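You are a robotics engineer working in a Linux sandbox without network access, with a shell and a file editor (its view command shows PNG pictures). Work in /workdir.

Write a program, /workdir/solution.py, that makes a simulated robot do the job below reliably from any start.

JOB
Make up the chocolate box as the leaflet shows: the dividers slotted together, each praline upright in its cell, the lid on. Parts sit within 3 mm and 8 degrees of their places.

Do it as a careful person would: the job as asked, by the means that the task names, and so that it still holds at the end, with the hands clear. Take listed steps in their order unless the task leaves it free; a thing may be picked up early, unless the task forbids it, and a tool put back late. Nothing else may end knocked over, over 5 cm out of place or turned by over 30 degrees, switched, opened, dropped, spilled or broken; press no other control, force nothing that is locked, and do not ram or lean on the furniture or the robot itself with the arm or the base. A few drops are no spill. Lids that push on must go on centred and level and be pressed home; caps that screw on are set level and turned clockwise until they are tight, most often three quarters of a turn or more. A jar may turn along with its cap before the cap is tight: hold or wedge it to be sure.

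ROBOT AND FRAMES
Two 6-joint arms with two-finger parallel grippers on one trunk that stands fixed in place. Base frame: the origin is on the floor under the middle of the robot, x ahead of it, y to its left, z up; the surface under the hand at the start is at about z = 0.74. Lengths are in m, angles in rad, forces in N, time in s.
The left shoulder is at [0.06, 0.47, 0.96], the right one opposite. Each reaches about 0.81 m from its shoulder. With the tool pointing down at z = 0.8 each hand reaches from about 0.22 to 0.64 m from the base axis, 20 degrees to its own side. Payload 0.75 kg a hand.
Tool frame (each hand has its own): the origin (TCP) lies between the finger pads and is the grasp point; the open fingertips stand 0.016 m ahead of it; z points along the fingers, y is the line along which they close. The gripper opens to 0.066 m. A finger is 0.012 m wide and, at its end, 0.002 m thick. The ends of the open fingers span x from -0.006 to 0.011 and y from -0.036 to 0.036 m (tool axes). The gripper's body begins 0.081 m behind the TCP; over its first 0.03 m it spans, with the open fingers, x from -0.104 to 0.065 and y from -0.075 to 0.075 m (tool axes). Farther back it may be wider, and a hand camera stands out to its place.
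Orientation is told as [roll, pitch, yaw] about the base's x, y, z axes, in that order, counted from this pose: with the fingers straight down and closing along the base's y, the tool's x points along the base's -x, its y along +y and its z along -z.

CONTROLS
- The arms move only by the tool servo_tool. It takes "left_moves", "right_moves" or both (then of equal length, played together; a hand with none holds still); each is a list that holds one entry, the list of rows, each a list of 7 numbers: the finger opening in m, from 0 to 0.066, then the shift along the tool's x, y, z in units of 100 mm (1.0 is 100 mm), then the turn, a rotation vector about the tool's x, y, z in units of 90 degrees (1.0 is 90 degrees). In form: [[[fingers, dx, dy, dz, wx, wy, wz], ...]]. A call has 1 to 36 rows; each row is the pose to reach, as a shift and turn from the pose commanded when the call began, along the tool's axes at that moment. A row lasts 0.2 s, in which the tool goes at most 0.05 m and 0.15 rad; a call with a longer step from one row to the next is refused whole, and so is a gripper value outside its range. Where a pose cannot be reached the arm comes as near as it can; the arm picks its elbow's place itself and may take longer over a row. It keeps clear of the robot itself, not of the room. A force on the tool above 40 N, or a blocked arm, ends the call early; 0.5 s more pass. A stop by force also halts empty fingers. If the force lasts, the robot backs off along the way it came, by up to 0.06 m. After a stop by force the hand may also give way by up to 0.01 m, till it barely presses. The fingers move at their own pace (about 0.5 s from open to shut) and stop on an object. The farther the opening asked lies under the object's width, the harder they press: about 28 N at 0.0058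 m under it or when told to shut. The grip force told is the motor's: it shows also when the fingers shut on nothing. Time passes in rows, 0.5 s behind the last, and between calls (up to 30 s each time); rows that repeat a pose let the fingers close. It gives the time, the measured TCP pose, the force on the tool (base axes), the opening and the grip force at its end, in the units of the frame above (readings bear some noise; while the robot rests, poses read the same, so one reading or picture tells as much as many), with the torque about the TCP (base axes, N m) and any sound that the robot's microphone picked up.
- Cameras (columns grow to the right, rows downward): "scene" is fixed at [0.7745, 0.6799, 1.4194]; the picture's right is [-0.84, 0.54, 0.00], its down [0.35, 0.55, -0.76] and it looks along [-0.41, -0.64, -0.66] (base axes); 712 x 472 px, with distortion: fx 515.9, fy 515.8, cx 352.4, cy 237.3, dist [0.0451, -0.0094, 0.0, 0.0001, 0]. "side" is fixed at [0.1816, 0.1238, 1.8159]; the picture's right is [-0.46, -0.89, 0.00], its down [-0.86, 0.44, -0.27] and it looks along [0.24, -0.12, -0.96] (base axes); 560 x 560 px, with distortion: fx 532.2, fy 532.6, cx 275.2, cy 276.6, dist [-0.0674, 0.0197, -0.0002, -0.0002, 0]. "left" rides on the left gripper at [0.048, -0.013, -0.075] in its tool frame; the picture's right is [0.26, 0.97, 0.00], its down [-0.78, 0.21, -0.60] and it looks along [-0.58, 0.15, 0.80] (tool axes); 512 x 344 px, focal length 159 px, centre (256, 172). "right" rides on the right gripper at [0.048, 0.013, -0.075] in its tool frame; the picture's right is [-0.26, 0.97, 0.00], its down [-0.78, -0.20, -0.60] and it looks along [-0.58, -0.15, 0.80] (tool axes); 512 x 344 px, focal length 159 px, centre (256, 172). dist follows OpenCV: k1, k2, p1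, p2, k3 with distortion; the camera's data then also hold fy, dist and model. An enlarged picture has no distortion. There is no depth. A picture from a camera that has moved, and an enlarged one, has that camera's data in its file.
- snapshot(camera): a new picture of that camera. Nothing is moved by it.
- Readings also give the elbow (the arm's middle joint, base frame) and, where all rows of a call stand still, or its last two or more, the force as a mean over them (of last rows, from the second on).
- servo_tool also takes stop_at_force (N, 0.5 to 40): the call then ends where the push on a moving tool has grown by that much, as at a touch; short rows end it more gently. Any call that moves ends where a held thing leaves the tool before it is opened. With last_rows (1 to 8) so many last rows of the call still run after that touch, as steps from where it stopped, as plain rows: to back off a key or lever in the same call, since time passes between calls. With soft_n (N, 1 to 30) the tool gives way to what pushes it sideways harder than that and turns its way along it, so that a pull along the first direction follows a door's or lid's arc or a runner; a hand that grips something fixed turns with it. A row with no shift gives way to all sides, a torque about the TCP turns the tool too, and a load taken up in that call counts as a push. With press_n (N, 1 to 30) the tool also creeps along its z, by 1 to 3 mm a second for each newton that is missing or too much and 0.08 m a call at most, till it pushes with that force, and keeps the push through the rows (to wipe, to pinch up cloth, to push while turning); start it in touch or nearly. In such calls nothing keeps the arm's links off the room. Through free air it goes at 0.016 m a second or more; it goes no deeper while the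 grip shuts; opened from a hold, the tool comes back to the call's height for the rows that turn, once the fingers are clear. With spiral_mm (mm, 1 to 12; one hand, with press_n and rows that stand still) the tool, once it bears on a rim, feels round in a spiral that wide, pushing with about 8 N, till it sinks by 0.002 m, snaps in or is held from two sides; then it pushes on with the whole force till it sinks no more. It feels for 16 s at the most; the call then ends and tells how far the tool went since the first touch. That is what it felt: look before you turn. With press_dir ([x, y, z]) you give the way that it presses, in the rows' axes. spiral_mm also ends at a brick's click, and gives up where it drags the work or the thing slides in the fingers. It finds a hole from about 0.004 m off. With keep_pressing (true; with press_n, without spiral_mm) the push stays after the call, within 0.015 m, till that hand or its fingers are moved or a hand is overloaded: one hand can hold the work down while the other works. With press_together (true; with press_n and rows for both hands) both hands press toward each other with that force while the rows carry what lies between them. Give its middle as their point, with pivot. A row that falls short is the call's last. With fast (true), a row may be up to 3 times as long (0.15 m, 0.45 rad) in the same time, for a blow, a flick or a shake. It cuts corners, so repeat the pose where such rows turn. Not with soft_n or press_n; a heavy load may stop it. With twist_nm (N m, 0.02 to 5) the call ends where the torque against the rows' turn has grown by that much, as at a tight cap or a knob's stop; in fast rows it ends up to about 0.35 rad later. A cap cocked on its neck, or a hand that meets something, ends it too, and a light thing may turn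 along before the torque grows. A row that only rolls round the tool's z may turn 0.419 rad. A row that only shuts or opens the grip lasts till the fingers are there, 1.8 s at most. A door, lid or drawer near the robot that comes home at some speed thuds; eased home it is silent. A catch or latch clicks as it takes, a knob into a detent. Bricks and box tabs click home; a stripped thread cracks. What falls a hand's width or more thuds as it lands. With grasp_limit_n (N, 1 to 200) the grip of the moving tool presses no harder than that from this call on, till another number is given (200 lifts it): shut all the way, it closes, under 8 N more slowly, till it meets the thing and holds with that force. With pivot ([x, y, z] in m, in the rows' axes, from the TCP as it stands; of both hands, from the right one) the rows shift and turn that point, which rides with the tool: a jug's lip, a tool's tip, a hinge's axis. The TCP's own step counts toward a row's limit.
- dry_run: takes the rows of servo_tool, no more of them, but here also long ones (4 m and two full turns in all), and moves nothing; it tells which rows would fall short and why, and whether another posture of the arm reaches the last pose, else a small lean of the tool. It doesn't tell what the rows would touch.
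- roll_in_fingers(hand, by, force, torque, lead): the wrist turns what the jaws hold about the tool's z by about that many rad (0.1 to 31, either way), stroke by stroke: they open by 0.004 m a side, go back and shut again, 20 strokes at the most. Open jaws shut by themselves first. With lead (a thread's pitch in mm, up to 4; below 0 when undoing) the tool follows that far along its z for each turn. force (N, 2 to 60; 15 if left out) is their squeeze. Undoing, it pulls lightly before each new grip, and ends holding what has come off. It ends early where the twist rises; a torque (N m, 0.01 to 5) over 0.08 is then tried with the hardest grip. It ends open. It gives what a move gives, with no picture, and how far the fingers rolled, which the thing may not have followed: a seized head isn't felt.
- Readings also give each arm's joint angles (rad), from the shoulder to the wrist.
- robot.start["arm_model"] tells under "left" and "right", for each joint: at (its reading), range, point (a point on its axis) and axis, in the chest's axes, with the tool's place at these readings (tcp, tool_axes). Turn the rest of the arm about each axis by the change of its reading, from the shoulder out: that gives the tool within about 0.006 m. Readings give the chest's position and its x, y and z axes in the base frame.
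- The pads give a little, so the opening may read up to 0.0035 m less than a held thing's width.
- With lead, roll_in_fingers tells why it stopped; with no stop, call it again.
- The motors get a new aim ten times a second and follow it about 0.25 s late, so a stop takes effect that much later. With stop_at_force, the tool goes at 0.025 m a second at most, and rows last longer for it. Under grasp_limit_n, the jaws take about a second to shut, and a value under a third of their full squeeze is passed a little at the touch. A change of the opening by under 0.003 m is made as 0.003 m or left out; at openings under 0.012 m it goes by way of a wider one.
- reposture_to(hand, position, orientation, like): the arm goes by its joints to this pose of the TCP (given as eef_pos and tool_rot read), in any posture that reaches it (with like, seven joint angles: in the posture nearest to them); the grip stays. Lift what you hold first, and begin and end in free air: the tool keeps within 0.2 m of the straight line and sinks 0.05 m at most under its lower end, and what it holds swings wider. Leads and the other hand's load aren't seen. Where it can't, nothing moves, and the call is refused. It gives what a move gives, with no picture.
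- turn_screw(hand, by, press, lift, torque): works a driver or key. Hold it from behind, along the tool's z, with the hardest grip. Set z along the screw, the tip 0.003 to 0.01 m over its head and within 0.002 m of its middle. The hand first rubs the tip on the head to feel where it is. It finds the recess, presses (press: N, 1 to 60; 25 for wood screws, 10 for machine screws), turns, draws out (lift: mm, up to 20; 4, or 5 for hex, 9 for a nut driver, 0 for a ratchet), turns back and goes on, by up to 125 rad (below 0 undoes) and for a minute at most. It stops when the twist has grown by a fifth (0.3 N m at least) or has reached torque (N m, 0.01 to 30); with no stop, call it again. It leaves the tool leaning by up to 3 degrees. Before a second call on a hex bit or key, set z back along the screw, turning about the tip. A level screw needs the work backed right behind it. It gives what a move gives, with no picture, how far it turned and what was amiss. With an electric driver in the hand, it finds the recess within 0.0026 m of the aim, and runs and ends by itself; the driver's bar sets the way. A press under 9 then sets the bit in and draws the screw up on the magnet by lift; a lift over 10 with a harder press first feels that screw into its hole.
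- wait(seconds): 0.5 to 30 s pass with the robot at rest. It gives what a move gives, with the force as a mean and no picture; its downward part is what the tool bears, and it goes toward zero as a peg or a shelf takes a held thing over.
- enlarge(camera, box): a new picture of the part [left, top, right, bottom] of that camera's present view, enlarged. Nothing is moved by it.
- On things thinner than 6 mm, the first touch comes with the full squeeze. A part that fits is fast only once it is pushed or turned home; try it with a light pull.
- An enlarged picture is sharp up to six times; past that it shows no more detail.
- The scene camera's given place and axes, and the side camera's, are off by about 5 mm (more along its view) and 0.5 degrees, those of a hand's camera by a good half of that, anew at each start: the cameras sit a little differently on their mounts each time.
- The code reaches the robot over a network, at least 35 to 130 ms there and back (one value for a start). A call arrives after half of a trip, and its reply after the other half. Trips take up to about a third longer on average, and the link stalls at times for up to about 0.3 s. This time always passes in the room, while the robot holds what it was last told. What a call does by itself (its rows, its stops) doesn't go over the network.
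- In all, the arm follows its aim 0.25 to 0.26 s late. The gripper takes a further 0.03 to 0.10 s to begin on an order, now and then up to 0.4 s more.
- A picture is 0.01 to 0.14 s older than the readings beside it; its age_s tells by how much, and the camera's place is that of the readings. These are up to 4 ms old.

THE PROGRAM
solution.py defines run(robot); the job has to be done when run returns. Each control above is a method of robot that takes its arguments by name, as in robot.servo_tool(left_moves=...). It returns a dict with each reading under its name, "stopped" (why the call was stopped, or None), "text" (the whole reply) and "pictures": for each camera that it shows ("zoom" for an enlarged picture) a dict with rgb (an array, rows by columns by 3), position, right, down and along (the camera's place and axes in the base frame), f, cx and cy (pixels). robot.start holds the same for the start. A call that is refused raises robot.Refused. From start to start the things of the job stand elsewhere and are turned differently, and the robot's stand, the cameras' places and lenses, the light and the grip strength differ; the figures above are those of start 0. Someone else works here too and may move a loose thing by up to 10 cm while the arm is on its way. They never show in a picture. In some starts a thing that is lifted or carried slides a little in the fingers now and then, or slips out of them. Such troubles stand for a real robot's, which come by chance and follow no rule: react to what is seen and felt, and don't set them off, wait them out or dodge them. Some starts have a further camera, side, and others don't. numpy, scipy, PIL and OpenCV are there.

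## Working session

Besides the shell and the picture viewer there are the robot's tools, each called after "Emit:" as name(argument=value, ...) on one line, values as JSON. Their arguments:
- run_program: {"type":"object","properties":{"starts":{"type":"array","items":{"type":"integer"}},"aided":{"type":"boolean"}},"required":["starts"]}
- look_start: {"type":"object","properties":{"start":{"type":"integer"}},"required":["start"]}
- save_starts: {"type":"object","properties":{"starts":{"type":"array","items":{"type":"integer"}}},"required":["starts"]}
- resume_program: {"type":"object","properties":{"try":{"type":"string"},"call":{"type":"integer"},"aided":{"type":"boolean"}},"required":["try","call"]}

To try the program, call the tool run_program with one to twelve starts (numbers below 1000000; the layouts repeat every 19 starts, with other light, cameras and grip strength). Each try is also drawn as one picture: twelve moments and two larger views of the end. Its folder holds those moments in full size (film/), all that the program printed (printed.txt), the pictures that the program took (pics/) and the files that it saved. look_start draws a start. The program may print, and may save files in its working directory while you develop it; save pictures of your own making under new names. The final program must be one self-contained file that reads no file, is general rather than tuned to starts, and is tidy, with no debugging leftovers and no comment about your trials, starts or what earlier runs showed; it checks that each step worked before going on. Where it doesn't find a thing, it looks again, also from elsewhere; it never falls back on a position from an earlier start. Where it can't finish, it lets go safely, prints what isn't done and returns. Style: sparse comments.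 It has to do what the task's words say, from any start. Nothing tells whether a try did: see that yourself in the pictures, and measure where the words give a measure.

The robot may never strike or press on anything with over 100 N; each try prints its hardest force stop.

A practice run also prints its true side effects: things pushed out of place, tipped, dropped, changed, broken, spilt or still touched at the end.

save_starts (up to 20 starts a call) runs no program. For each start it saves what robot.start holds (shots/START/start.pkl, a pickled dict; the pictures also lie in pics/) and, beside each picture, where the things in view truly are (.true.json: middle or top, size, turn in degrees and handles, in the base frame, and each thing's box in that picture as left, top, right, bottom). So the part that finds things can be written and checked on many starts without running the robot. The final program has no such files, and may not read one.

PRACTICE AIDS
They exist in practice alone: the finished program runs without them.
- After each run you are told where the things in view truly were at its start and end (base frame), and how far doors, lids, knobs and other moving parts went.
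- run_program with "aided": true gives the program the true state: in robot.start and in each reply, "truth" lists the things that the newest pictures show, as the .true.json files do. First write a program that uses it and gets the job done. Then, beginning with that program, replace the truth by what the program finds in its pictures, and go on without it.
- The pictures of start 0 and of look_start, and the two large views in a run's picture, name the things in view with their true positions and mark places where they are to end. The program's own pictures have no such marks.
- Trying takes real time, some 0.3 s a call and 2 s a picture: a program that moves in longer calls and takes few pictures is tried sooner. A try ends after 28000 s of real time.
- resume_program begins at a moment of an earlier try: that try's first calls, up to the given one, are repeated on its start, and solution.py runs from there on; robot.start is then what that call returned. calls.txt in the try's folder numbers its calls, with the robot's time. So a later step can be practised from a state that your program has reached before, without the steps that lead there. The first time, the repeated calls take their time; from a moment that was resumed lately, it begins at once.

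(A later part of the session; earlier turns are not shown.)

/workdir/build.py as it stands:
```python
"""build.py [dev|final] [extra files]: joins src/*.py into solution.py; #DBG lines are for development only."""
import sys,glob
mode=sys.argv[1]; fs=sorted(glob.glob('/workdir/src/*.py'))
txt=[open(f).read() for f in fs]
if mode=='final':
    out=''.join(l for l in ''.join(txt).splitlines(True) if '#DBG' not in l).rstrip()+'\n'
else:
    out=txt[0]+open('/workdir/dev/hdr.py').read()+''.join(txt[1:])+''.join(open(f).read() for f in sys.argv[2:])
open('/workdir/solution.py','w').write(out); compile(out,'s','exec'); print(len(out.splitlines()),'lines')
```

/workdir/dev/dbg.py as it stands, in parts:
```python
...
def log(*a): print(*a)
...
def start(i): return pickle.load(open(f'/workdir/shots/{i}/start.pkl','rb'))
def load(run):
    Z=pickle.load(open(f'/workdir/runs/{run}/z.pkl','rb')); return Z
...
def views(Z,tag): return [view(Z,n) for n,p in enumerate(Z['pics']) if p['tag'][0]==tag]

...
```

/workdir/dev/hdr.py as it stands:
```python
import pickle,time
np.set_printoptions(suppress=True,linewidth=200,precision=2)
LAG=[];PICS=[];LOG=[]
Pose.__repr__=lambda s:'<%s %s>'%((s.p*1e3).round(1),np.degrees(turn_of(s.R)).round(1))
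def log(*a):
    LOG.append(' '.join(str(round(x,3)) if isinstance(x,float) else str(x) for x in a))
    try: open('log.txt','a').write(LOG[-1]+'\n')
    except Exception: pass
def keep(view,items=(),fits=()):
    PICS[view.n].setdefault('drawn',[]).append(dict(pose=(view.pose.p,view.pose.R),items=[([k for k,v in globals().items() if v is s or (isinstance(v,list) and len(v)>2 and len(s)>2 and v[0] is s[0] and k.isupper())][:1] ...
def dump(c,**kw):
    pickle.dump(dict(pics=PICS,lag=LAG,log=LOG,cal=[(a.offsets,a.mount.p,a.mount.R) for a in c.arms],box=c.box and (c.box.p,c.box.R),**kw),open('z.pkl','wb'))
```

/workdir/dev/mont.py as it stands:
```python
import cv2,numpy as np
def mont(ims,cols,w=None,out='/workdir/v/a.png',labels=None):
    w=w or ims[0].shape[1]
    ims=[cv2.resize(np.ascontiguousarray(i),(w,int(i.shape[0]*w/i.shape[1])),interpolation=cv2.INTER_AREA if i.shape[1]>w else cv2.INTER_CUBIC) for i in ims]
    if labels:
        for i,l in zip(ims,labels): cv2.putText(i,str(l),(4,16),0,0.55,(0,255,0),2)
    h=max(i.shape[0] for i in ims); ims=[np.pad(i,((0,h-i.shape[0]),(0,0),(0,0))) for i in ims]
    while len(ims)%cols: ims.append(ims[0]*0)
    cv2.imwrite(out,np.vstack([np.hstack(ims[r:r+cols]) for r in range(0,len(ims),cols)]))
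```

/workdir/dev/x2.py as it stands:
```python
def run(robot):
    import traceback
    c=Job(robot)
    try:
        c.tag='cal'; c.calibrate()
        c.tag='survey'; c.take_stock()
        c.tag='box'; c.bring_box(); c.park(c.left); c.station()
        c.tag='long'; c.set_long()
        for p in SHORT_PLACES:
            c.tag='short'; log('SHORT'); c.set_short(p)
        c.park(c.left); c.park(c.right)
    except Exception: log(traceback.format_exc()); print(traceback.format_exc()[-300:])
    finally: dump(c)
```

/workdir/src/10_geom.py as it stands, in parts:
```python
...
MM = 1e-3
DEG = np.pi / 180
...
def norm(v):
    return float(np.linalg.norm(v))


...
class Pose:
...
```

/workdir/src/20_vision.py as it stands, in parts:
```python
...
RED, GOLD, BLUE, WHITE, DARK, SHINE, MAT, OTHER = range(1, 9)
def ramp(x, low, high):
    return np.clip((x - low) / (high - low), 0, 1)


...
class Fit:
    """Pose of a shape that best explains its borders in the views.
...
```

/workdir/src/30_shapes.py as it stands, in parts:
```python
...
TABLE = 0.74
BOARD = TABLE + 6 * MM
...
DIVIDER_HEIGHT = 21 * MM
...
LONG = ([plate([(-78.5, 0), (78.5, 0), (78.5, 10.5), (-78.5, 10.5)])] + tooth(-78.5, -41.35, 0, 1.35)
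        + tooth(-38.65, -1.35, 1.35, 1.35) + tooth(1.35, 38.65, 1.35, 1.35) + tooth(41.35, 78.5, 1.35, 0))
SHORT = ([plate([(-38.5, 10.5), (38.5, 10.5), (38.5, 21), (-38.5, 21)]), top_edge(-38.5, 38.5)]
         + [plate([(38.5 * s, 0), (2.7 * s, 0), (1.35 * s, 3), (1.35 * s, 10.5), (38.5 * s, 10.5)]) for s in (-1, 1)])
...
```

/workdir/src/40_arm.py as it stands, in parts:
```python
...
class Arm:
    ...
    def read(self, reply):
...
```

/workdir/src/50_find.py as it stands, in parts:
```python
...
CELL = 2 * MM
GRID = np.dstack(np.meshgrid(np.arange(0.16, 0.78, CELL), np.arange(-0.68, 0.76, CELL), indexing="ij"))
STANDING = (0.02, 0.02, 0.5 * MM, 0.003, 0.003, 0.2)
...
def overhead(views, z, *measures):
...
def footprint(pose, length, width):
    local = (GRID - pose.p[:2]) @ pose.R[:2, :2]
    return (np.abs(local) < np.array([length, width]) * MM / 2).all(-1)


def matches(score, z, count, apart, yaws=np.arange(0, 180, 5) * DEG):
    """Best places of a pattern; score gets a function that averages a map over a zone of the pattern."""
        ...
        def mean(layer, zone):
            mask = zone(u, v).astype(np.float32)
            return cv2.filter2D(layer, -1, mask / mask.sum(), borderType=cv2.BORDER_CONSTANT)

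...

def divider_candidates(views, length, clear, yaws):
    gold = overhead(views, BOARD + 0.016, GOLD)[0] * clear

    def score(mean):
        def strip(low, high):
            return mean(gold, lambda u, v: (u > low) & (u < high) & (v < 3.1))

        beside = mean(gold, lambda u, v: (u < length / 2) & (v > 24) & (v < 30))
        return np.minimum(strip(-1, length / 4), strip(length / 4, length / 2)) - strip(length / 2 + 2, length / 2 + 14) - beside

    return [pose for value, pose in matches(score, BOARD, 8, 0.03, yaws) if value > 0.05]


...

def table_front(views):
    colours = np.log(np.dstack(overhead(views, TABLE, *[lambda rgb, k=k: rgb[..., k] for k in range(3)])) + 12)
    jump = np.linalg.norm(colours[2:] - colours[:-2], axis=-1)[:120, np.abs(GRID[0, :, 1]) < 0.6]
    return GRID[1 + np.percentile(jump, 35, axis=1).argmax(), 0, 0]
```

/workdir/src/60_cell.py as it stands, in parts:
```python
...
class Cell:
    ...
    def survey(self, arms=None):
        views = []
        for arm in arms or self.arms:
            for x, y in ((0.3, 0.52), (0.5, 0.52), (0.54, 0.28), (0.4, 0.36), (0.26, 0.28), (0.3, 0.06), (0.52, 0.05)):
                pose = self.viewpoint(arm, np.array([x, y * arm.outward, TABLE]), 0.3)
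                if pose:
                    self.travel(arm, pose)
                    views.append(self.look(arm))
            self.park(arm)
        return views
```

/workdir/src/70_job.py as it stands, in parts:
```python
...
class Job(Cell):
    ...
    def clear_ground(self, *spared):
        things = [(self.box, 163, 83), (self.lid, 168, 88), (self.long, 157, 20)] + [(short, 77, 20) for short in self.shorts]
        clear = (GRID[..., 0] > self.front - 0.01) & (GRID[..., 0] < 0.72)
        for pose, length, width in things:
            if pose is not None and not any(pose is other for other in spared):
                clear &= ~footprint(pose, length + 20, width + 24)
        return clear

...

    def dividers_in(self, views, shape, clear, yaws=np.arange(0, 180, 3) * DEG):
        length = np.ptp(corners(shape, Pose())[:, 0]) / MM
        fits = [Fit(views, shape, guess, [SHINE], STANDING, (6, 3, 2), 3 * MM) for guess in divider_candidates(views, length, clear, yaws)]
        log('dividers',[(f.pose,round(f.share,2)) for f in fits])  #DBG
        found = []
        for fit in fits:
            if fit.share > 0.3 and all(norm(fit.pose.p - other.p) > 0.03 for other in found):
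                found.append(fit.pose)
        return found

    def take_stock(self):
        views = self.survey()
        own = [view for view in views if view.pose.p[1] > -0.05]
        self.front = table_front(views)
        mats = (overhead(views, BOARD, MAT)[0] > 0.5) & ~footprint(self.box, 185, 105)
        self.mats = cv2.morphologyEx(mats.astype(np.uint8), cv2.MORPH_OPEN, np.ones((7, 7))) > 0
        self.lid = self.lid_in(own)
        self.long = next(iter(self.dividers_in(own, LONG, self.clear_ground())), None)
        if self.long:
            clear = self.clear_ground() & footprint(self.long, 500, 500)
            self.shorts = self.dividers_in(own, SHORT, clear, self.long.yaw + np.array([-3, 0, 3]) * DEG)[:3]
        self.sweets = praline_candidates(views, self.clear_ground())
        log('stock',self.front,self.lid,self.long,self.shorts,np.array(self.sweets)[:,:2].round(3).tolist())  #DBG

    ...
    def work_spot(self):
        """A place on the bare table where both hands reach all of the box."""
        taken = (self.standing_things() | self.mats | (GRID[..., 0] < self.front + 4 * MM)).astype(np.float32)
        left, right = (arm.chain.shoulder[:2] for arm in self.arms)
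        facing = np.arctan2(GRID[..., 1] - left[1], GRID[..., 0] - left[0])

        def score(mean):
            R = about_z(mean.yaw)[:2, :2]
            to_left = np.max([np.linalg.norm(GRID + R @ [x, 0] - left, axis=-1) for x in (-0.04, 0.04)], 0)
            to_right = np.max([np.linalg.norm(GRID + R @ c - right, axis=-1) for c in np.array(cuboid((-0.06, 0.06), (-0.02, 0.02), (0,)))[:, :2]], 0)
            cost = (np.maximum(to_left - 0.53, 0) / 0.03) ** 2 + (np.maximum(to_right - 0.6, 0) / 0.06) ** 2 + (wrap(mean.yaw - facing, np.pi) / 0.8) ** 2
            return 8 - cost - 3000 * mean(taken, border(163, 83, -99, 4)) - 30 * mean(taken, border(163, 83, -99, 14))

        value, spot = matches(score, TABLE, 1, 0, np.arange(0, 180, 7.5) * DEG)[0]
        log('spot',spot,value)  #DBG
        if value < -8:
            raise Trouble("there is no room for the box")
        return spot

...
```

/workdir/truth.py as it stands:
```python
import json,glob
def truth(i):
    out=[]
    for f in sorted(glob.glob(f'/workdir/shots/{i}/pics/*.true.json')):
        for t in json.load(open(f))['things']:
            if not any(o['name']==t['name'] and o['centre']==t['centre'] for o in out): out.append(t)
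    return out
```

View /workdir/v/a.png

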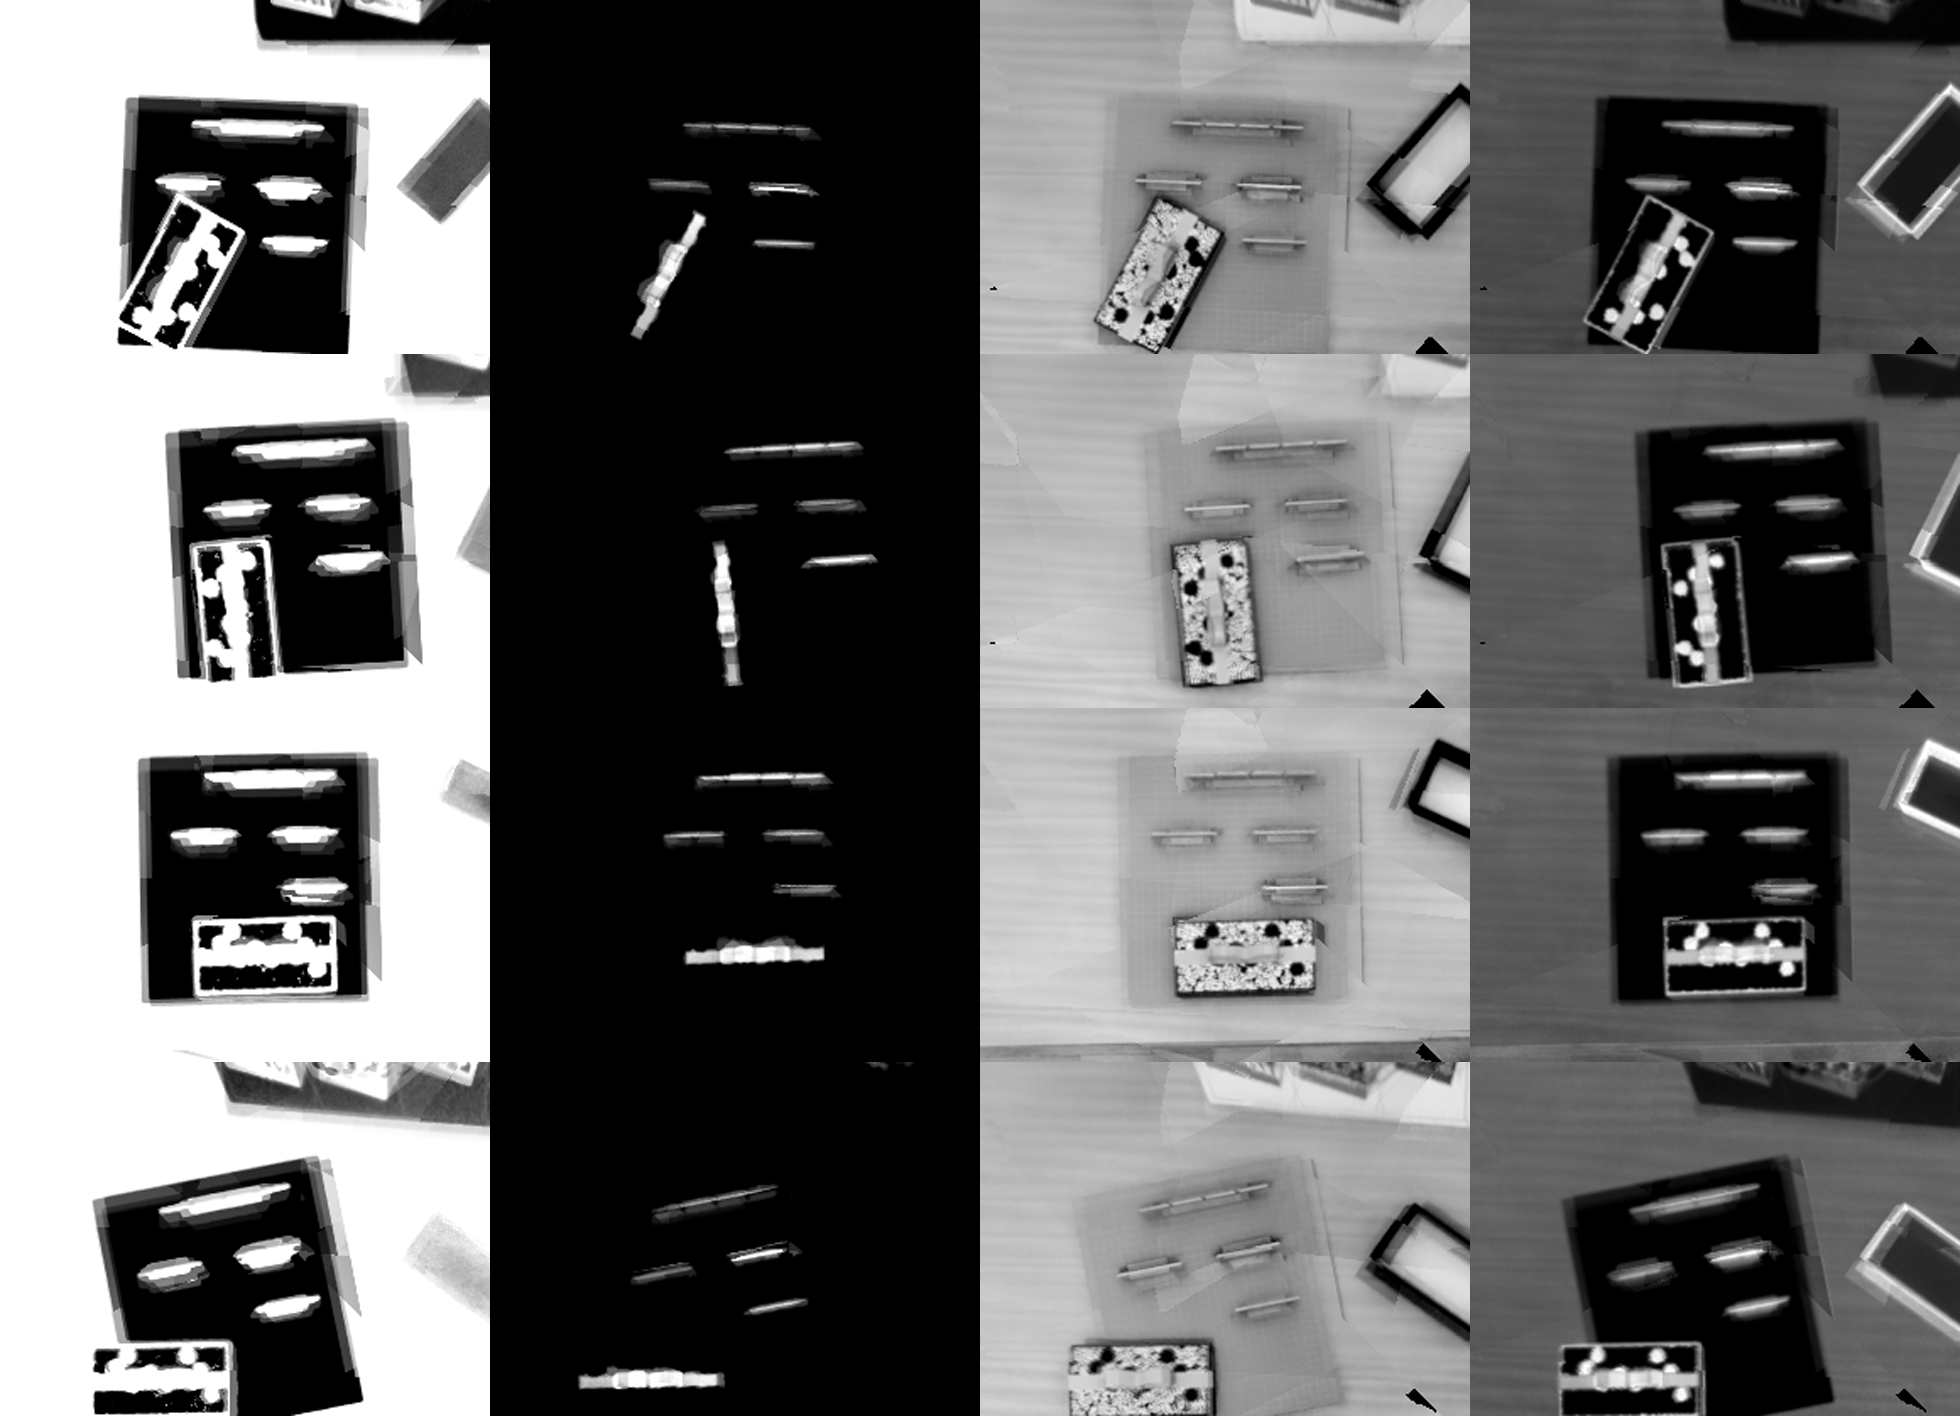

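```bash
cd /workdir && cat > dev/ed.py <<'E'
import re
def sub(f,a,b):
    f='/workdir/src/'+f; s=open(f).read(); assert s.count(a)==1,(f,a,s.count(a)); open(f,'w').write(s.replace(a,b))
def func(f,name,new):
    """replace a whole function or method"""
    f='/workdir/src/'+f; L=open(f).read().split('\n')
    i=[k for k,l in enumerate(L) if re.match(r'\s*def '+name+r'\(',l) and len(l)-len(l.lstrip())<=4]; assert len(i)==1,(name,i); i=i[0]
    ind=len(L[i])-len(L[i].lstrip()); j=i+1
    while j<len(L) and (not L[j].strip() or len(L[j])-len(L[j].lstrip())>ind): j+=1
    while not L[j-1].strip(): j-=1
    if new is None: L[i:j+(1 if ind else 2)]=[]
    else: L[i:j]=new.strip('\n').split('\n')
    open(f,'w').write('\n'.join(L))
E
cd dev && python3 - <<'E'
from ed import *
func('50_find.py','divider_candidates','''
def divider_candidates(views, length, clear):
    gold = ramp(overhead(views, BOARD + DIVIDER_HEIGHT - MM, GOLD)[0], 0.04, 0.2) * clear

    def score(mean):
        def strip(low, high):
            return mean(gold, lambda u, v: (u >= low) & (u < high) & (v < 2.1))

        along = np.min([strip(k * length / 6, (k + 1) * length / 6) for k in range(3)], 0)
        return along - strip(length / 2 + 3, length / 2 + 13) - mean(gold, lambda u, v: (u < length / 2) & (v > 15) & (v < 22))

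    log('div',[round(v,2) for v,p in matches(score, BOARD, 6, 0.04, np.arange(0, 180, 3) * DEG)])  #DBG
    return [pose for value, pose in matches(score, BOARD, 5, 0.04, np.arange(0, 180, 3) * DEG) if value > 0.45]
''')
func('70_job.py','dividers_in','''
    def dividers_in(self, views, shape, *spared):
        clear = self.clear_ground(self.lid, *spared)
        if self.lid:
            clear &= ~footprint(self.lid, 184, 60)
        guesses = divider_candidates(views, 157 if shape is LONG else 77, clear)
        return [Fit(views, shape, guess, [SHINE], STANDING, (3, 2), 3 * MM).pose for guess in guesses]
''')
sub('70_job.py','''        self.long = next(iter(self.dividers_in(own, LONG, self.clear_ground())), None)
        if self.long:
            clear = self.clear_ground() & footprint(self.long, 500, 500)
            self.shorts = self.dividers_in(own, SHORT, clear, self.long.yaw + np.array([-3, 0, 3]) * DEG)[:3]
''','''        self.long = next(iter(self.dividers_in(own, LONG)), None)
        self.shorts = self.dividers_in(own, SHORT)[:3]
''')
E
cat > v2.py <<'E'
from dbg import *
import dbg
for run in sorted(glob.glob('../runs/009_start*')):
    Z=load(run[8:]); vs=views(Z,'survey')
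    class R: start=start(int(run.split('start')[1])%19)
    c=Job(R); c.box=Pose(*Z['box']); c.survey=lambda:vs
    out=[]; dbg.log=lambda *a:out.append(a)
    t=time.time(); c.take_stock(); print(run[8:],len(c.shorts),[o[1] for o in out if o[0]=='div'],[int(1e3*min(norm(p[:2]-t['centre'][:2]) for t in truth(int(run.split('start')[1])%19) if 'pral' in t['name'])) for p in c.sweets],round(time.time()-t,1))
E
python3 v2.py
```

```text
009_start19 3 [[0.98, 0.49, 0.49, 0.49, 0.48, 0.46], [0.98, 0.98, 0.84, 0.46, 0.42, 0.4]] [2, 4, 4, 2, 4, 2, 2, 1, 337, 166, 51, 872, 552] 14.2
009_start21 3 [[0.92, 0.58, 0.56, 0.5, 0.5, 0.49], [1.0, 0.92, 0.91, 0.89, 0.86, 0.49]] [6, 4, 4, 6, 4, 5, 74, 4, 8, 406, 937, 436, 80, 926] 13.8
009_start23 3 [[0.84, 0.73, 0.52, 0.5, 0.5, 0.5], [0.93, 0.88, 0.83, 0.8, 0.74, 0.55]] [5, 5, 3, 7, 5, 5, 159, 467, 5, 4, 304, 373, 337, 200] 13.5
009_start24 3 [[0.96, 0.52, 0.5, 0.5, 0.48, 0.47], [0.95, 0.91, 0.82, 0.7, 0.5, 0.48]] [6, 6, 3, 4, 5, 7, 4, 1, 179, 79, 246, 443, 379, 479] 13.8
009_start25 3 [[0.95, 0.52, 0.48, 0.47, 0.45, 0.44], [0.85, 0.78, 0.77, 0.5, 0.45, 0.41]] [8, 7, 9, 1, 9, 16, 6, 11, 126, 67, 104] 13.3
009_start27 3 [[0.91, 0.5, 0.49, 0.45, 0.44, 0.43], [1.0, 0.79, 0.72, 0.44, 0.43, 0.4]] [4, 4, 4, 4, 4, 1, 4, 4, 89, 313, 230, 341, 116, 133] 14.8
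009_start30 3 [[0.82, 0.58, 0.56, 0.5, 0.49, 0.48], [0.92, 0.88, 0.86, 0.85, 0.85, 0.84]] [4, 4, 2, 1, 2, 3, 3, 2, 290, 401, 51, 364, 423, 120] 14.7
009_start31 3 [[0.94, 0.53, 0.49, 0.49, 0.49, 0.48], [0.9, 0.87, 0.8, 0.5, 0.45, 0.43]] [8, 6, 7, 5, 9, 9, 9, 285, 8, 140, 106, 403, 223, 254] 13.8
```

```bash
cd /workdir/dev && python3 - <<'E'
from ed import *
func('50_find.py','divider_candidates','''
def divider_candidates(views, length, clear):
    gold, mat = overhead(views, BOARD + DIVIDER_HEIGHT - MM, GOLD, MAT)
    gold = ramp(gold, 0.04, 0.2) * clear

    def beside(u, v):
        return (u < length / 2) & (v > 15) & (v < 22)

    def score(mean):
        def strip(low, high):
            return mean(gold, lambda u, v: (u >= low) & (u < high) & (v < 2.1))

        along = np.min([strip(k * length / 6, (k + 1) * length / 6) for k in range(3)], 0)
        return (along - strip(length / 2 + 3, length / 2 + 13) - mean(gold, beside)) * ramp(mean(mat, beside), 0.1, 0.4)

    log('div',[(round(v,2),(p.p[:2]*1e3).astype(int).tolist()) for v,p in matches(score, BOARD, 2 if length>100 else 5, 0.04, np.arange(0, 180, 3) * DEG)])  #DBG
    return [pose for value, pose in matches(score, BOARD, 3, 0.04, np.arange(0, 180, 3) * DEG) if value > 0.55]
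''')
E
sed -i 's/,\[int(1e3.*in c.sweets\]//' v2.py; python3 v2.py
```

```text
009_start19 3 [[(0.98, [560, 284]), (0.49, [422, 306])], [(0.98, [482, 258]), (0.98, [416, 266]), (0.84, [508, 378]), (0.46, [418, 308]), (0.42, [486, 298])]] 15.6
009_start21 3 [[(0.92, [540, 294]), (0.58, [468, 336])], [(1.0, [470, 250]), (0.92, [406, 242]), (0.91, [472, 370]), (0.78, [702, 38]), (0.45, [678, -1])]] 15.1
009_start23 3 [[(0.84, [528, 394]), (0.73, [716, 52])], [(0.93, [456, 350]), (0.88, [706, 224]), (0.83, [716, 28]), (0.8, [390, 350]), (0.74, [460, 472])]] 15.0
009_start24 3 [[(0.96, [568, 342]), (0.52, [498, 332])], [(0.95, [436, 286]), (0.91, [500, 296]), (0.7, [494, 420]), (0.48, [548, -209]), (0.46, [712, 4])]] 15.5
009_start25 3 [[(0.95, [596, 376]), (0.52, [530, 374])], [(0.85, [460, 324]), (0.78, [528, 454]), (0.77, [526, 336]), (0.5, [626, -115]), (0.41, [520, 494])]] 15.9
009_start27 3 [[(0.91, [558, 414]), (0.5, [424, 380])], [(1.0, [432, 342]), (0.79, [494, 362]), (0.72, [474, 484]), (0.44, [512, -145]), (0.43, [428, 382])]] 15.5
009_start30 3 [[(0.82, [514, 430]), (0.54, [682, 92])], [(0.92, [388, 360]), (0.88, [678, 68]), (0.86, [428, 496]), (0.84, [452, 376]), (0.82, [710, 314])]] 15.6
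009_start31 3 [[(0.94, [564, 364]), (0.53, [498, 362])], [(0.9, [428, 320]), (0.87, [494, 324]), (0.8, [496, 450]), (0.5, [466, -261]), (0.42, [486, 284])]] 15.6
```

```bash
cd /workdir/dev && python3 - <<'E'
from ed import *
s=open('../src/50_find.py').read()
s=s.replace('''def table_front(views):''','''def ground_marks(views):
    """Where the mats lie, and what the leaflet covers."""
    grey, light = overhead(views, BOARD, MAT, lambda rgb: rgb[..., 1])
    wood = np.median(light[(grey < 0.1) & (light > 30) & (np.abs(GRID[..., 0] - 0.5) < 0.15)])
    paper = cv2.morphologyEx(((grey > 0.5) & (light > wood)).astype(np.uint8), cv2.MORPH_OPEN, np.ones((3, 3)))
    labels = cv2.connectedComponents(paper)[1]
    leaflet = np.isin(labels, labels[(GRID[..., 0] > 0.72) & (paper > 0)]) & (GRID[..., 0] > 0.58)
    return cv2.morphologyEx((grey > 0.5).astype(np.uint8), cv2.MORPH_OPEN, np.ones((7, 7))) > 0, np.maximum.accumulate(leaflet)


def table_front(views):''')
open('../src/50_find.py','w').write(s)
sub('70_job.py','''        mats = (overhead(views, BOARD, MAT)[0] > 0.5) & ~footprint(self.box, 185, 105)
        self.mats = cv2.morphologyEx(mats.astype(np.uint8), cv2.MORPH_OPEN, np.ones((7, 7))) > 0
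''','''        self.mats, self.leaflet = ground_marks(views)
        self.mats &= ~footprint(self.box, 185, 105)
''')
sub('70_job.py',"(GRID[..., 0] < 0.72)","(GRID[..., 0] < 0.72) & ~self.leaflet")
sub('70_job.py',"clear = self.clear_ground(self.lid, *spared)","clear = self.clear_ground(self.lid, *spared) & (np.linalg.norm(GRID - self.left.chain.shoulder[:2], axis=-1) < 0.66)")
E
cat > v2.py <<'E'
from dbg import *
import dbg
IM=[]
for run in sorted(glob.glob('../runs/009_start*')):
    Z=load(run[8:]); vs=views(Z,'survey')
    class R: start=start(int(run.split('start')[1])%19)
    c=Job(R); c.box=Pose(*Z['box']); c.survey=lambda:vs
    out=[]; dbg.log=lambda *a:out.append(a)
    t=time.time(); c.take_stock(); print(run[8:],len(c.shorts),[[x[0] for x in o[1]] for o in out if o[0]=='div'],[int(1e3*min(norm(p[:2]-t['centre'][:2]) for t in truth(int(run.split('start')[1])%19) if 'pral' in t['name'])) for p in c.sweets])
    im=np.dstack(overhead(vs,TABLE,*[lambda r,k=k:r[...,k] for k in (2,1,0)])).astype(np.uint8)
    im[c.leaflet,1]//=2; im[c.mats,2]//=2; im[np.abs(GRID[...,0]-c.front)<.001]=(0,0,255)
    for p in c.sweets: im[np.abs(np.linalg.norm(GRID-p[:2],axis=-1)-.02)<.0015]=(0,255,0)
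    im[footprint(c.work_spot(),163,83)]=(0,200,0)
    IM.append(im[::-1,::-1])
mont(IM,2,w=800)
E
python3 v2.py
```

```text
009_start19 3 [[0.98, 0.49], [0.98, 0.98, 0.84, 0.46, 0.42]] [2, 4, 4, 2, 4, 2, 2, 1, 337, 166, 51, 872, 552]
009_start21 3 [[0.92, 0.58], [1.0, 0.92, 0.91, 0.45, 0.42]] [6, 4, 4, 6, 4, 5, 74, 4, 8, 406, 937, 436, 80, 926]
009_start23 3 [[0.84, 0.52], [0.93, 0.8, 0.74, 0.42, 0.41]] [5, 5, 3, 7, 5, 5, 159, 467, 5, 4, 304, 200, 156, 499]
009_start24 3 [[0.96, 0.52], [0.95, 0.91, 0.7, 0.43, 0.42]] [6, 6, 3, 4, 5, 7, 4, 1, 179, 79, 246, 379, 260]
009_start25 3 [[0.95, 0.52], [0.85, 0.78, 0.77, 0.41, 0.37]] [8, 7, 9, 1, 9, 16, 6, 11, 126, 67, 104]
009_start27 3 [[0.91, 0.5], [1.0, 0.79, 0.72, 0.43, 0.4]] [4, 4, 4, 4, 4, 1, 4, 4, 89, 313, 230, 116, 340, 133]
009_start30 3 [[0.82, 0.49], [0.92, 0.86, 0.84, 0.46, 0.44]] [4, 4, 2, 1, 2, 3, 3, 2, 290, 51, 423, 120, 306]
009_start31 3 [[0.94, 0.53], [0.9, 0.87, 0.8, 0.42, 0.42]] [8, 6, 7, 5, 9, 9, 9, 285, 8, 140, 106, 403, 223, 251]
```

View /workdir/v/a.png

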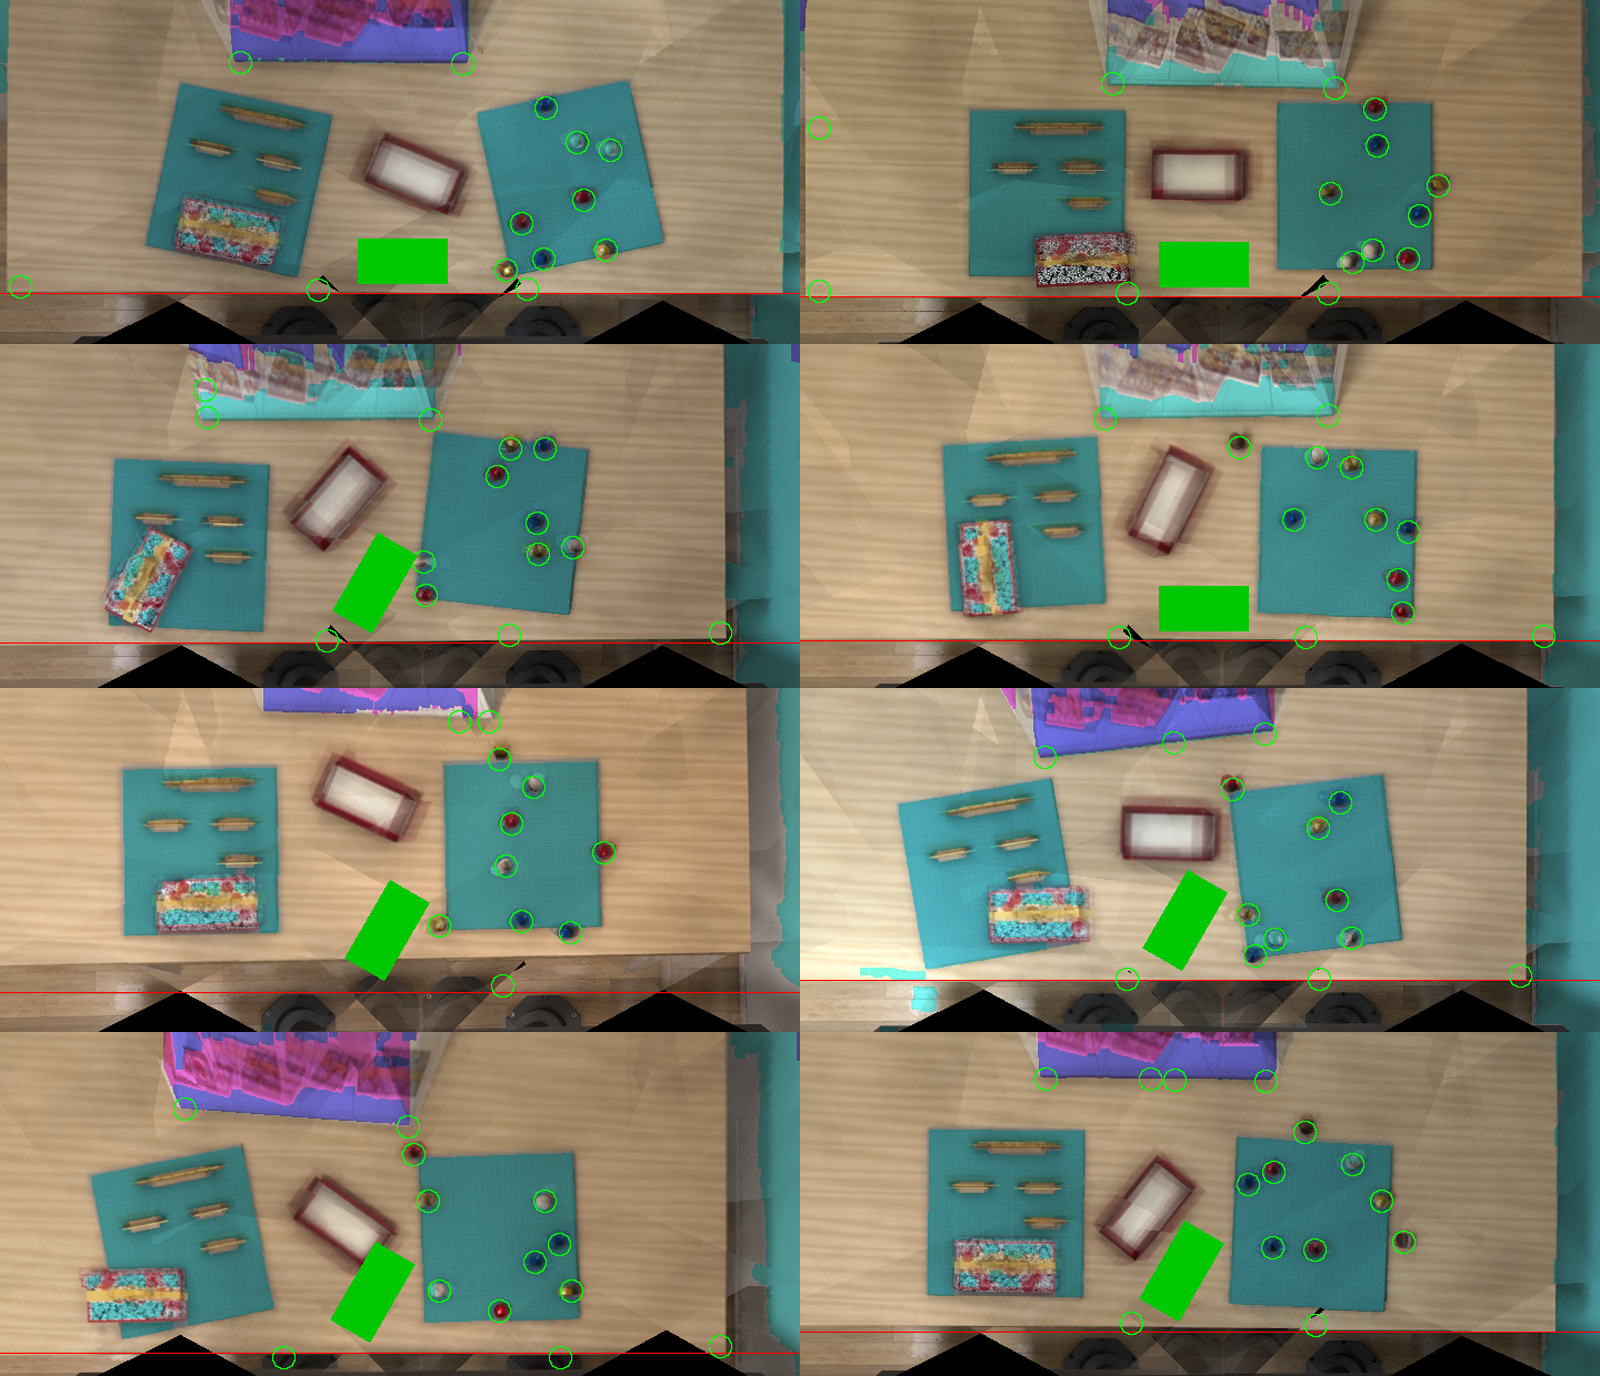

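```bash
cd /workdir/dev && python3 - <<'E'
from ed import *
sub('50_find.py','''    labels = cv2.connectedComponents(paper)[1]
    leaflet = np.isin(labels, labels[(GRID[..., 0] > 0.72) & (paper > 0)]) & (GRID[..., 0] > 0.58)
''','''    _, labels, sizes, _ = cv2.connectedComponentsWithStats(paper * (GRID[..., 0] > 0.56))
    leaflet = (labels > 0) & (sizes[labels, cv2.CC_STAT_WIDTH] * CELL > 0.15)
''')
func('50_find.py','table_front','''
def table_front(views):
    """How far each place lies behind the table's front edge."""
    colours = np.log(np.dstack(overhead(views, TABLE, *[lambda rgb, k=k: rgb[..., k] for k in range(3)])) + 12)
    jump = np.linalg.norm(colours[3:] - colours[:-3], axis=-1)
    columns = np.flatnonzero(np.abs(GRID[0, :, 1]) < 0.6)
    slopes, rows = np.arange(-4, 5) * 0.01, np.arange(10, 100)
    shifts = np.round(slopes[:, None] * GRID[0, columns, 1] / CELL).astype(int)
    score = np.percentile(jump[np.maximum(rows[:, None, None] + shifts, 0), columns], 35, axis=-1)
    last = np.flatnonzero(score.max(1) > 0.3 * score.max())[-1]
    score[:max(last - 3, 0)] = 0
    row, slope = np.unravel_index(score.argmax(), score.shape)
    return GRID[..., 0] - GRID[rows[row] + 2, 0, 0] - slopes[slope] * GRID[..., 1]
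''')
sub('70_job.py',"(GRID[..., 0] > self.front - 0.01)","(self.front > 0)")
sub('70_job.py',"(GRID[..., 0] < self.front + 4 * MM)","(self.front < 4 * MM)")
sub('70_job.py',"log('stock',self.front,","log('stock',.16-self.front[0,340],")
sub('60_cell.py',"(0.26, 0.28), (0.3, 0.06), (0.52, 0.05))","(0.26, 0.33), (0.27, 0.17), (0.34, 0.04), (0.52, 0.05))")
E
sed -i 's/np.abs(GRID\[...,0\]-c.front)/np.abs(c.front)/; s/mont(IM,2,w=800)/mont(IM,4,w=480)/' v2.py; python3 v2.py >/dev/null; cd ..; python3 build.py dev dev/x2.py
```

```text
1157 lines
```

View /workdir/v/a.png

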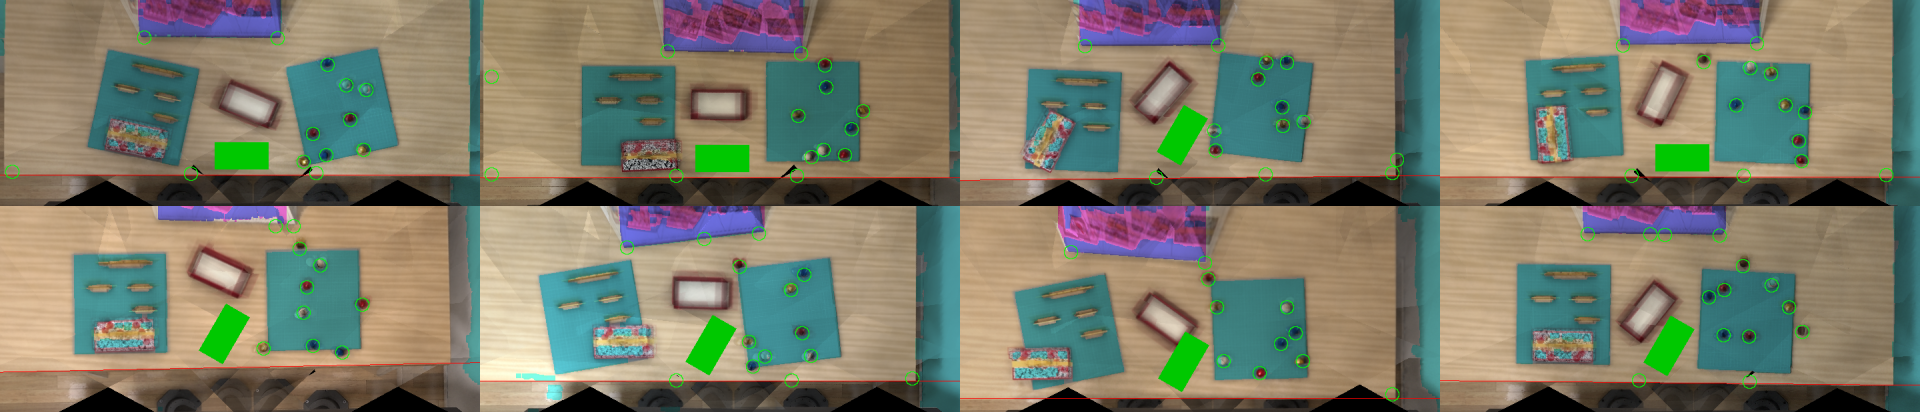

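Emit:
run_program(starts=[19,23,25,31], aided=true)

```text
start 19: the program ran to its end; ended at 345 s after 320 calls; force stops 0; side effects: none; picture: runs/010_start19/film.png
truly, at the start (base frame, m): chocolate box middle [0.457, 0.015, 0.755], turned -112.0 degrees; long divider middle [0.558, 0.287, 0.756], turned -102.0 degrees; short divider middle [0.507, 0.38, 0.756], turned -102.0 degrees; short divider middle [0.482, 0.263, 0.756], turned -102.0 degrees; short divider middle [0.416, 0.267, 0.756], turned -102.0 degrees; red praline middle [0.374, -0.179, 0.756], turned -118.0 degrees; gold praline middle [0.29, -0.151, 0.753], turned -178.0 degrees; blue praline middle [0.31, -0.217, 0.757], turned -153.0 degrees; white praline middle [0.507, -0.338, 0.756], turned 77.0 degrees; blue praline middle [0.583, -0.221, 0.757], turned -34.0 degrees; white praline middle [0.521, -0.279, 0.756], turned 93.0 degrees; gold praline middle [0.326, -0.328, 0.756], turned 179.0 degrees; red praline middle [0.418, -0.289, 0.756], turned 136.0 degrees; chocolate box lid middle [0.354, 0.351, 0.765], turned -102.0 degrees; chocolate box parts board middle [0.456, -0.265, 0.743], turned -77.0 degrees; chocolate box parts board middle [0.45, 0.331, 0.746], turned -102.0 degrees
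truly, at the end (base frame, m): chocolate box middle [0.309, 0.036, 0.755], turned -90.0 degrees; long divider middle [0.309, 0.037, 0.753], turned -90.0 degrees; short divider middle [0.309, 0.037, 0.753], turned -180.0 degrees; short divider middle [0.309, 0.077, 0.753], turned 0.0 degrees; short divider middle [0.32, -0.003, 0.77], turned 0.0 degrees; red praline middle [0.374, -0.179, 0.756], turned -118.0 degrees; gold praline middle [0.29, -0.151, 0.753], turned -178.0 degrees; blue praline middle [0.31, -0.217, 0.757], turned -153.0 degrees; white praline middle [0.507, -0.338, 0.756], turned 77.0 degrees; blue praline middle [0.583, -0.221, 0.757], turned -34.0 degrees; white praline middle [0.521, -0.279, 0.756], turned 93.0 degrees; gold praline middle [0.326, -0.328, 0.756], turned 179.0 degrees; red praline middle [0.418, -0.289, 0.756], turned 136.0 degrees; chocolate box lid middle [0.355, 0.351, 0.765], turned -102.0 degrees; chocolate box parts board middle [0.456, -0.265, 0.743], turned -77.0 degrees; chocolate box parts board middle [0.452, 0.33, 0.746], turned -102.0 degrees
~~~~~~~^~~~~~
  File "solution.py", line 55, in __matmul__
    return np.asarray(other, float) @ self.R.T + self.p
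           ~~~~~~~~~~~~~~~~~~~~~~~~~^~~~~~~~~~
ValueError: matmul: Input operand 0 does not have enough dimensions (has 0, gufunc core with signature (n?,k),(k,m?)->(n?,m?) requires 1)

start 23: the program ran to its end; ended at 350 s after 341 calls; force stops 0; side effects: none; picture: runs/010_start23/film.png
truly, at the start (base frame, m): chocolate box middle [0.498, 0.15, 0.755], turned 138.0 degrees; long divider middle [0.539, 0.391, 0.756], turned -93.0 degrees; short divider middle [0.473, 0.474, 0.756], turned -93.0 degrees; short divider middle [0.467, 0.354, 0.756], turned -93.0 degrees; short divider middle [0.402, 0.348, 0.756], turned -93.0 degrees; red praline middle [0.33, -0.011, 0.756], turned 171.0 degrees; gold praline middle [0.404, -0.213, 0.756], turned -50.0 degrees; blue praline middle [0.594, -0.226, 0.757], turned 154.0 degrees; white praline middle [0.414, -0.277, 0.756], turned -54.0 degrees; blue praline middle [0.459, -0.21, 0.757], turned -151.0 degrees; white praline middle [0.39, -0.005, 0.756], turned 64.0 degrees; gold praline middle [0.595, -0.165, 0.756], turned 29.0 degrees; red praline middle [0.544, -0.14, 0.756], turned 108.0 degrees; chocolate box lid middle [0.363, 0.488, 0.765], turned -29.0 degrees; chocolate box parts board middle [0.459, -0.148, 0.743], turned -97.0 degrees; chocolate box parts board middle [0.425, 0.417, 0.746], turned -93.0 degrees
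truly, at the end (base frame, m): chocolate box middle [0.368, 0.095, 0.755], turned 149.0 degrees; long divider middle [0.368, 0.095, 0.753], turned -30.0 degrees; short divider middle [0.373, 0.092, 0.764], turned -121.0 degrees; short divider middle [0.402, 0.074, 0.753], turned 59.0 degrees; short divider middle [0.339, 0.112, 0.764], turned 56.0 degrees; red praline middle [0.33, -0.011, 0.756], turned 171.0 degrees; gold praline middle [0.404, -0.213, 0.756], turned -50.0 degrees; blue praline middle [0.594, -0.226, 0.757], turned 154.0 degrees; white praline middle [0.414, -0.277, 0.756], turned -54.0 degrees; blue praline middle [0.459, -0.21, 0.757], turned -151.0 degrees; white praline middle [0.39, -0.005, 0.756], turned 64.0 degrees; gold praline middle [0.595, -0.165, 0.756], turned 29.0 degrees; red praline middle [0.544, -0.14, 0.756], turned 108.0 degrees; chocolate box lid middle [0.367, 0.487, 0.765], turned -28.0 degrees; chocolate box parts board middle [0.431, 0.416, 0.746], turned -93.0 degrees; chocolate box parts board middle [0.459, -0.148, 0.743], turned -97.0 degrees

start 25: the program ran to its end; ended at 344 s after 334 calls; force stops 0; side effects: none; picture: runs/010_start25/film.png
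truly, at the start (base frame, m): chocolate box middle [0.502, 0.14, 0.755], turned -114.0 degrees; long divider middle [0.613, 0.37, 0.756], turned -90.0 degrees; short divider middle [0.543, 0.45, 0.756], turned -90.0 degrees; short divider middle [0.543, 0.33, 0.756], turned -90.0 degrees; short divider middle [0.478, 0.32, 0.756], turned -90.0 degrees; red praline middle [0.537, -0.17, 0.756], turned 89.0 degrees; gold praline middle [0.356, -0.039, 0.753], turned -109.0 degrees; blue praline middle [0.339, -0.269, 0.755], turned 108.0 degrees; white praline middle [0.6, -0.213, 0.756], turned -158.0 degrees; blue praline middle [0.362, -0.186, 0.757], turned -68.0 degrees; white praline middle [0.46, -0.158, 0.756], turned -105.0 degrees; gold praline middle [0.659, -0.154, 0.753], turned 170.0 degrees; red praline middle [0.483, -0.337, 0.754], turned -6.0 degrees; chocolate box lid middle [0.399, 0.379, 0.765], turned 91.0 degrees; chocolate box parts board middle [0.498, -0.19, 0.743], turned -90.0 degrees
truly, at the end (base frame, m): chocolate box middle [0.407, 0.076, 0.755], turned -31.0 degrees; long divider middle [0.407, 0.076, 0.753], turned -30.0 degrees; short divider middle [0.407, 0.076, 0.753], turned 60.0 degrees; short divider middle [0.374, 0.095, 0.764], turned 59.0 degrees; short divider middle [0.441, 0.056, 0.753], turned 60.0 degrees; red praline middle [0.537, -0.17, 0.756], turned 89.0 degrees; gold praline middle [0.356, -0.039, 0.753], turned -109.0 degrees; blue praline middle [0.339, -0.269, 0.755], turned 108.0 degrees; white praline middle [0.6, -0.213, 0.756], turned -158.0 degrees; blue praline middle [0.362, -0.186, 0.757], turned -68.0 degrees; white praline middle [0.46, -0.158, 0.756], turned -105.0 degrees; gold praline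 middle [0.659, -0.154, 0.753], turned 170.0 degrees; red praline middle [0.483, -0.337, 0.754], turned -6.0 degrees; chocolate box lid middle [0.395, 0.38, 0.765], turned 90.0 degrees; chocolate box parts board middle [0.494, 0.39, 0.746], turned -90.0 degrees; chocolate box parts board middle [0.498, -0.19, 0.743], turned -90.0 degrees

start 31: the program ran to its end; ended at 335 s after 328 calls; force stops 0; side effects: none; picture: runs/010_start31/film.png
truly, at the start (base frame, m): chocolate box middle [0.456, 0.142, 0.755], turned 141.0 degrees; long divider middle [0.567, 0.371, 0.756], turned -90.0 degrees; short divider middle [0.497, 0.452, 0.756], turned -90.0 degrees; short divider middle [0.497, 0.332, 0.756], turned -90.0 degrees; short divider middle [0.431, 0.322, 0.756], turned -90.0 degrees; red praline middle [0.39, -0.164, 0.756], turned 112.0 degrees; gold praline middle [0.607, -0.147, 0.752], turned 84.0 degrees; blue praline middle [0.508, -0.042, 0.757], turned 135.0 degrees; white praline middle [0.409, -0.325, 0.752], turned -66.0 degrees; blue praline middle [0.394, -0.087, 0.757], turned -176.0 degrees; white praline middle [0.548, -0.233, 0.756], turned 88.0 degrees; gold praline middle [0.481, -0.282, 0.756], turned 4.0 degrees; red praline middle [0.531, -0.087, 0.756], turned 53.0 degrees; chocolate box lid middle [0.354, 0.393, 0.765], turned -90.0 degrees; chocolate box parts board middle [0.436, -0.155, 0.743], turned -92.0 degrees; chocolate box parts board middle [0.452, 0.392, 0.746], turned -90.0 degrees
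truly, at the end (base frame, m): chocolate box middle [0.356, 0.077, 0.755], turned 151.0 degrees; long divider middle [0.355, 0.077, 0.753], turned -29.0 degrees; short divider middle [0.356, 0.077, 0.754], turned 60.0 degrees; short divider middle [0.321, 0.096, 0.754], turned 61.0 degrees; short divider middle [0.39, 0.058, 0.758], turned 60.0 degrees; red praline middle [0.39, -0.164, 0.756], turned 112.0 degrees; gold praline middle [0.607, -0.147, 0.752], turned 84.0 degrees; blue praline middle [0.508, -0.042, 0.757], turned 135.0 degrees; white praline middle [0.409, -0.325, 0.752], turned -66.0 degrees; blue praline middle [0.394, -0.087, 0.757], turned -176.0 degrees; white praline middle [0.548, -0.233, 0.756], turned 88.0 degrees; gold praline middle [0.481, -0.282, 0.756], turned 4.0 degrees; red praline middle [0.531, -0.087, 0.756], turned 53.0 degrees; chocolate box lid middle [0.369, 0.442, 0.765], turned -91.0 degrees; chocolate box parts board middle [0.446, 0.392, 0.746], turned -91.0 degrees; chocolate box parts board middle [0.436, -0.155, 0.743], turned -92.0 degrees
```

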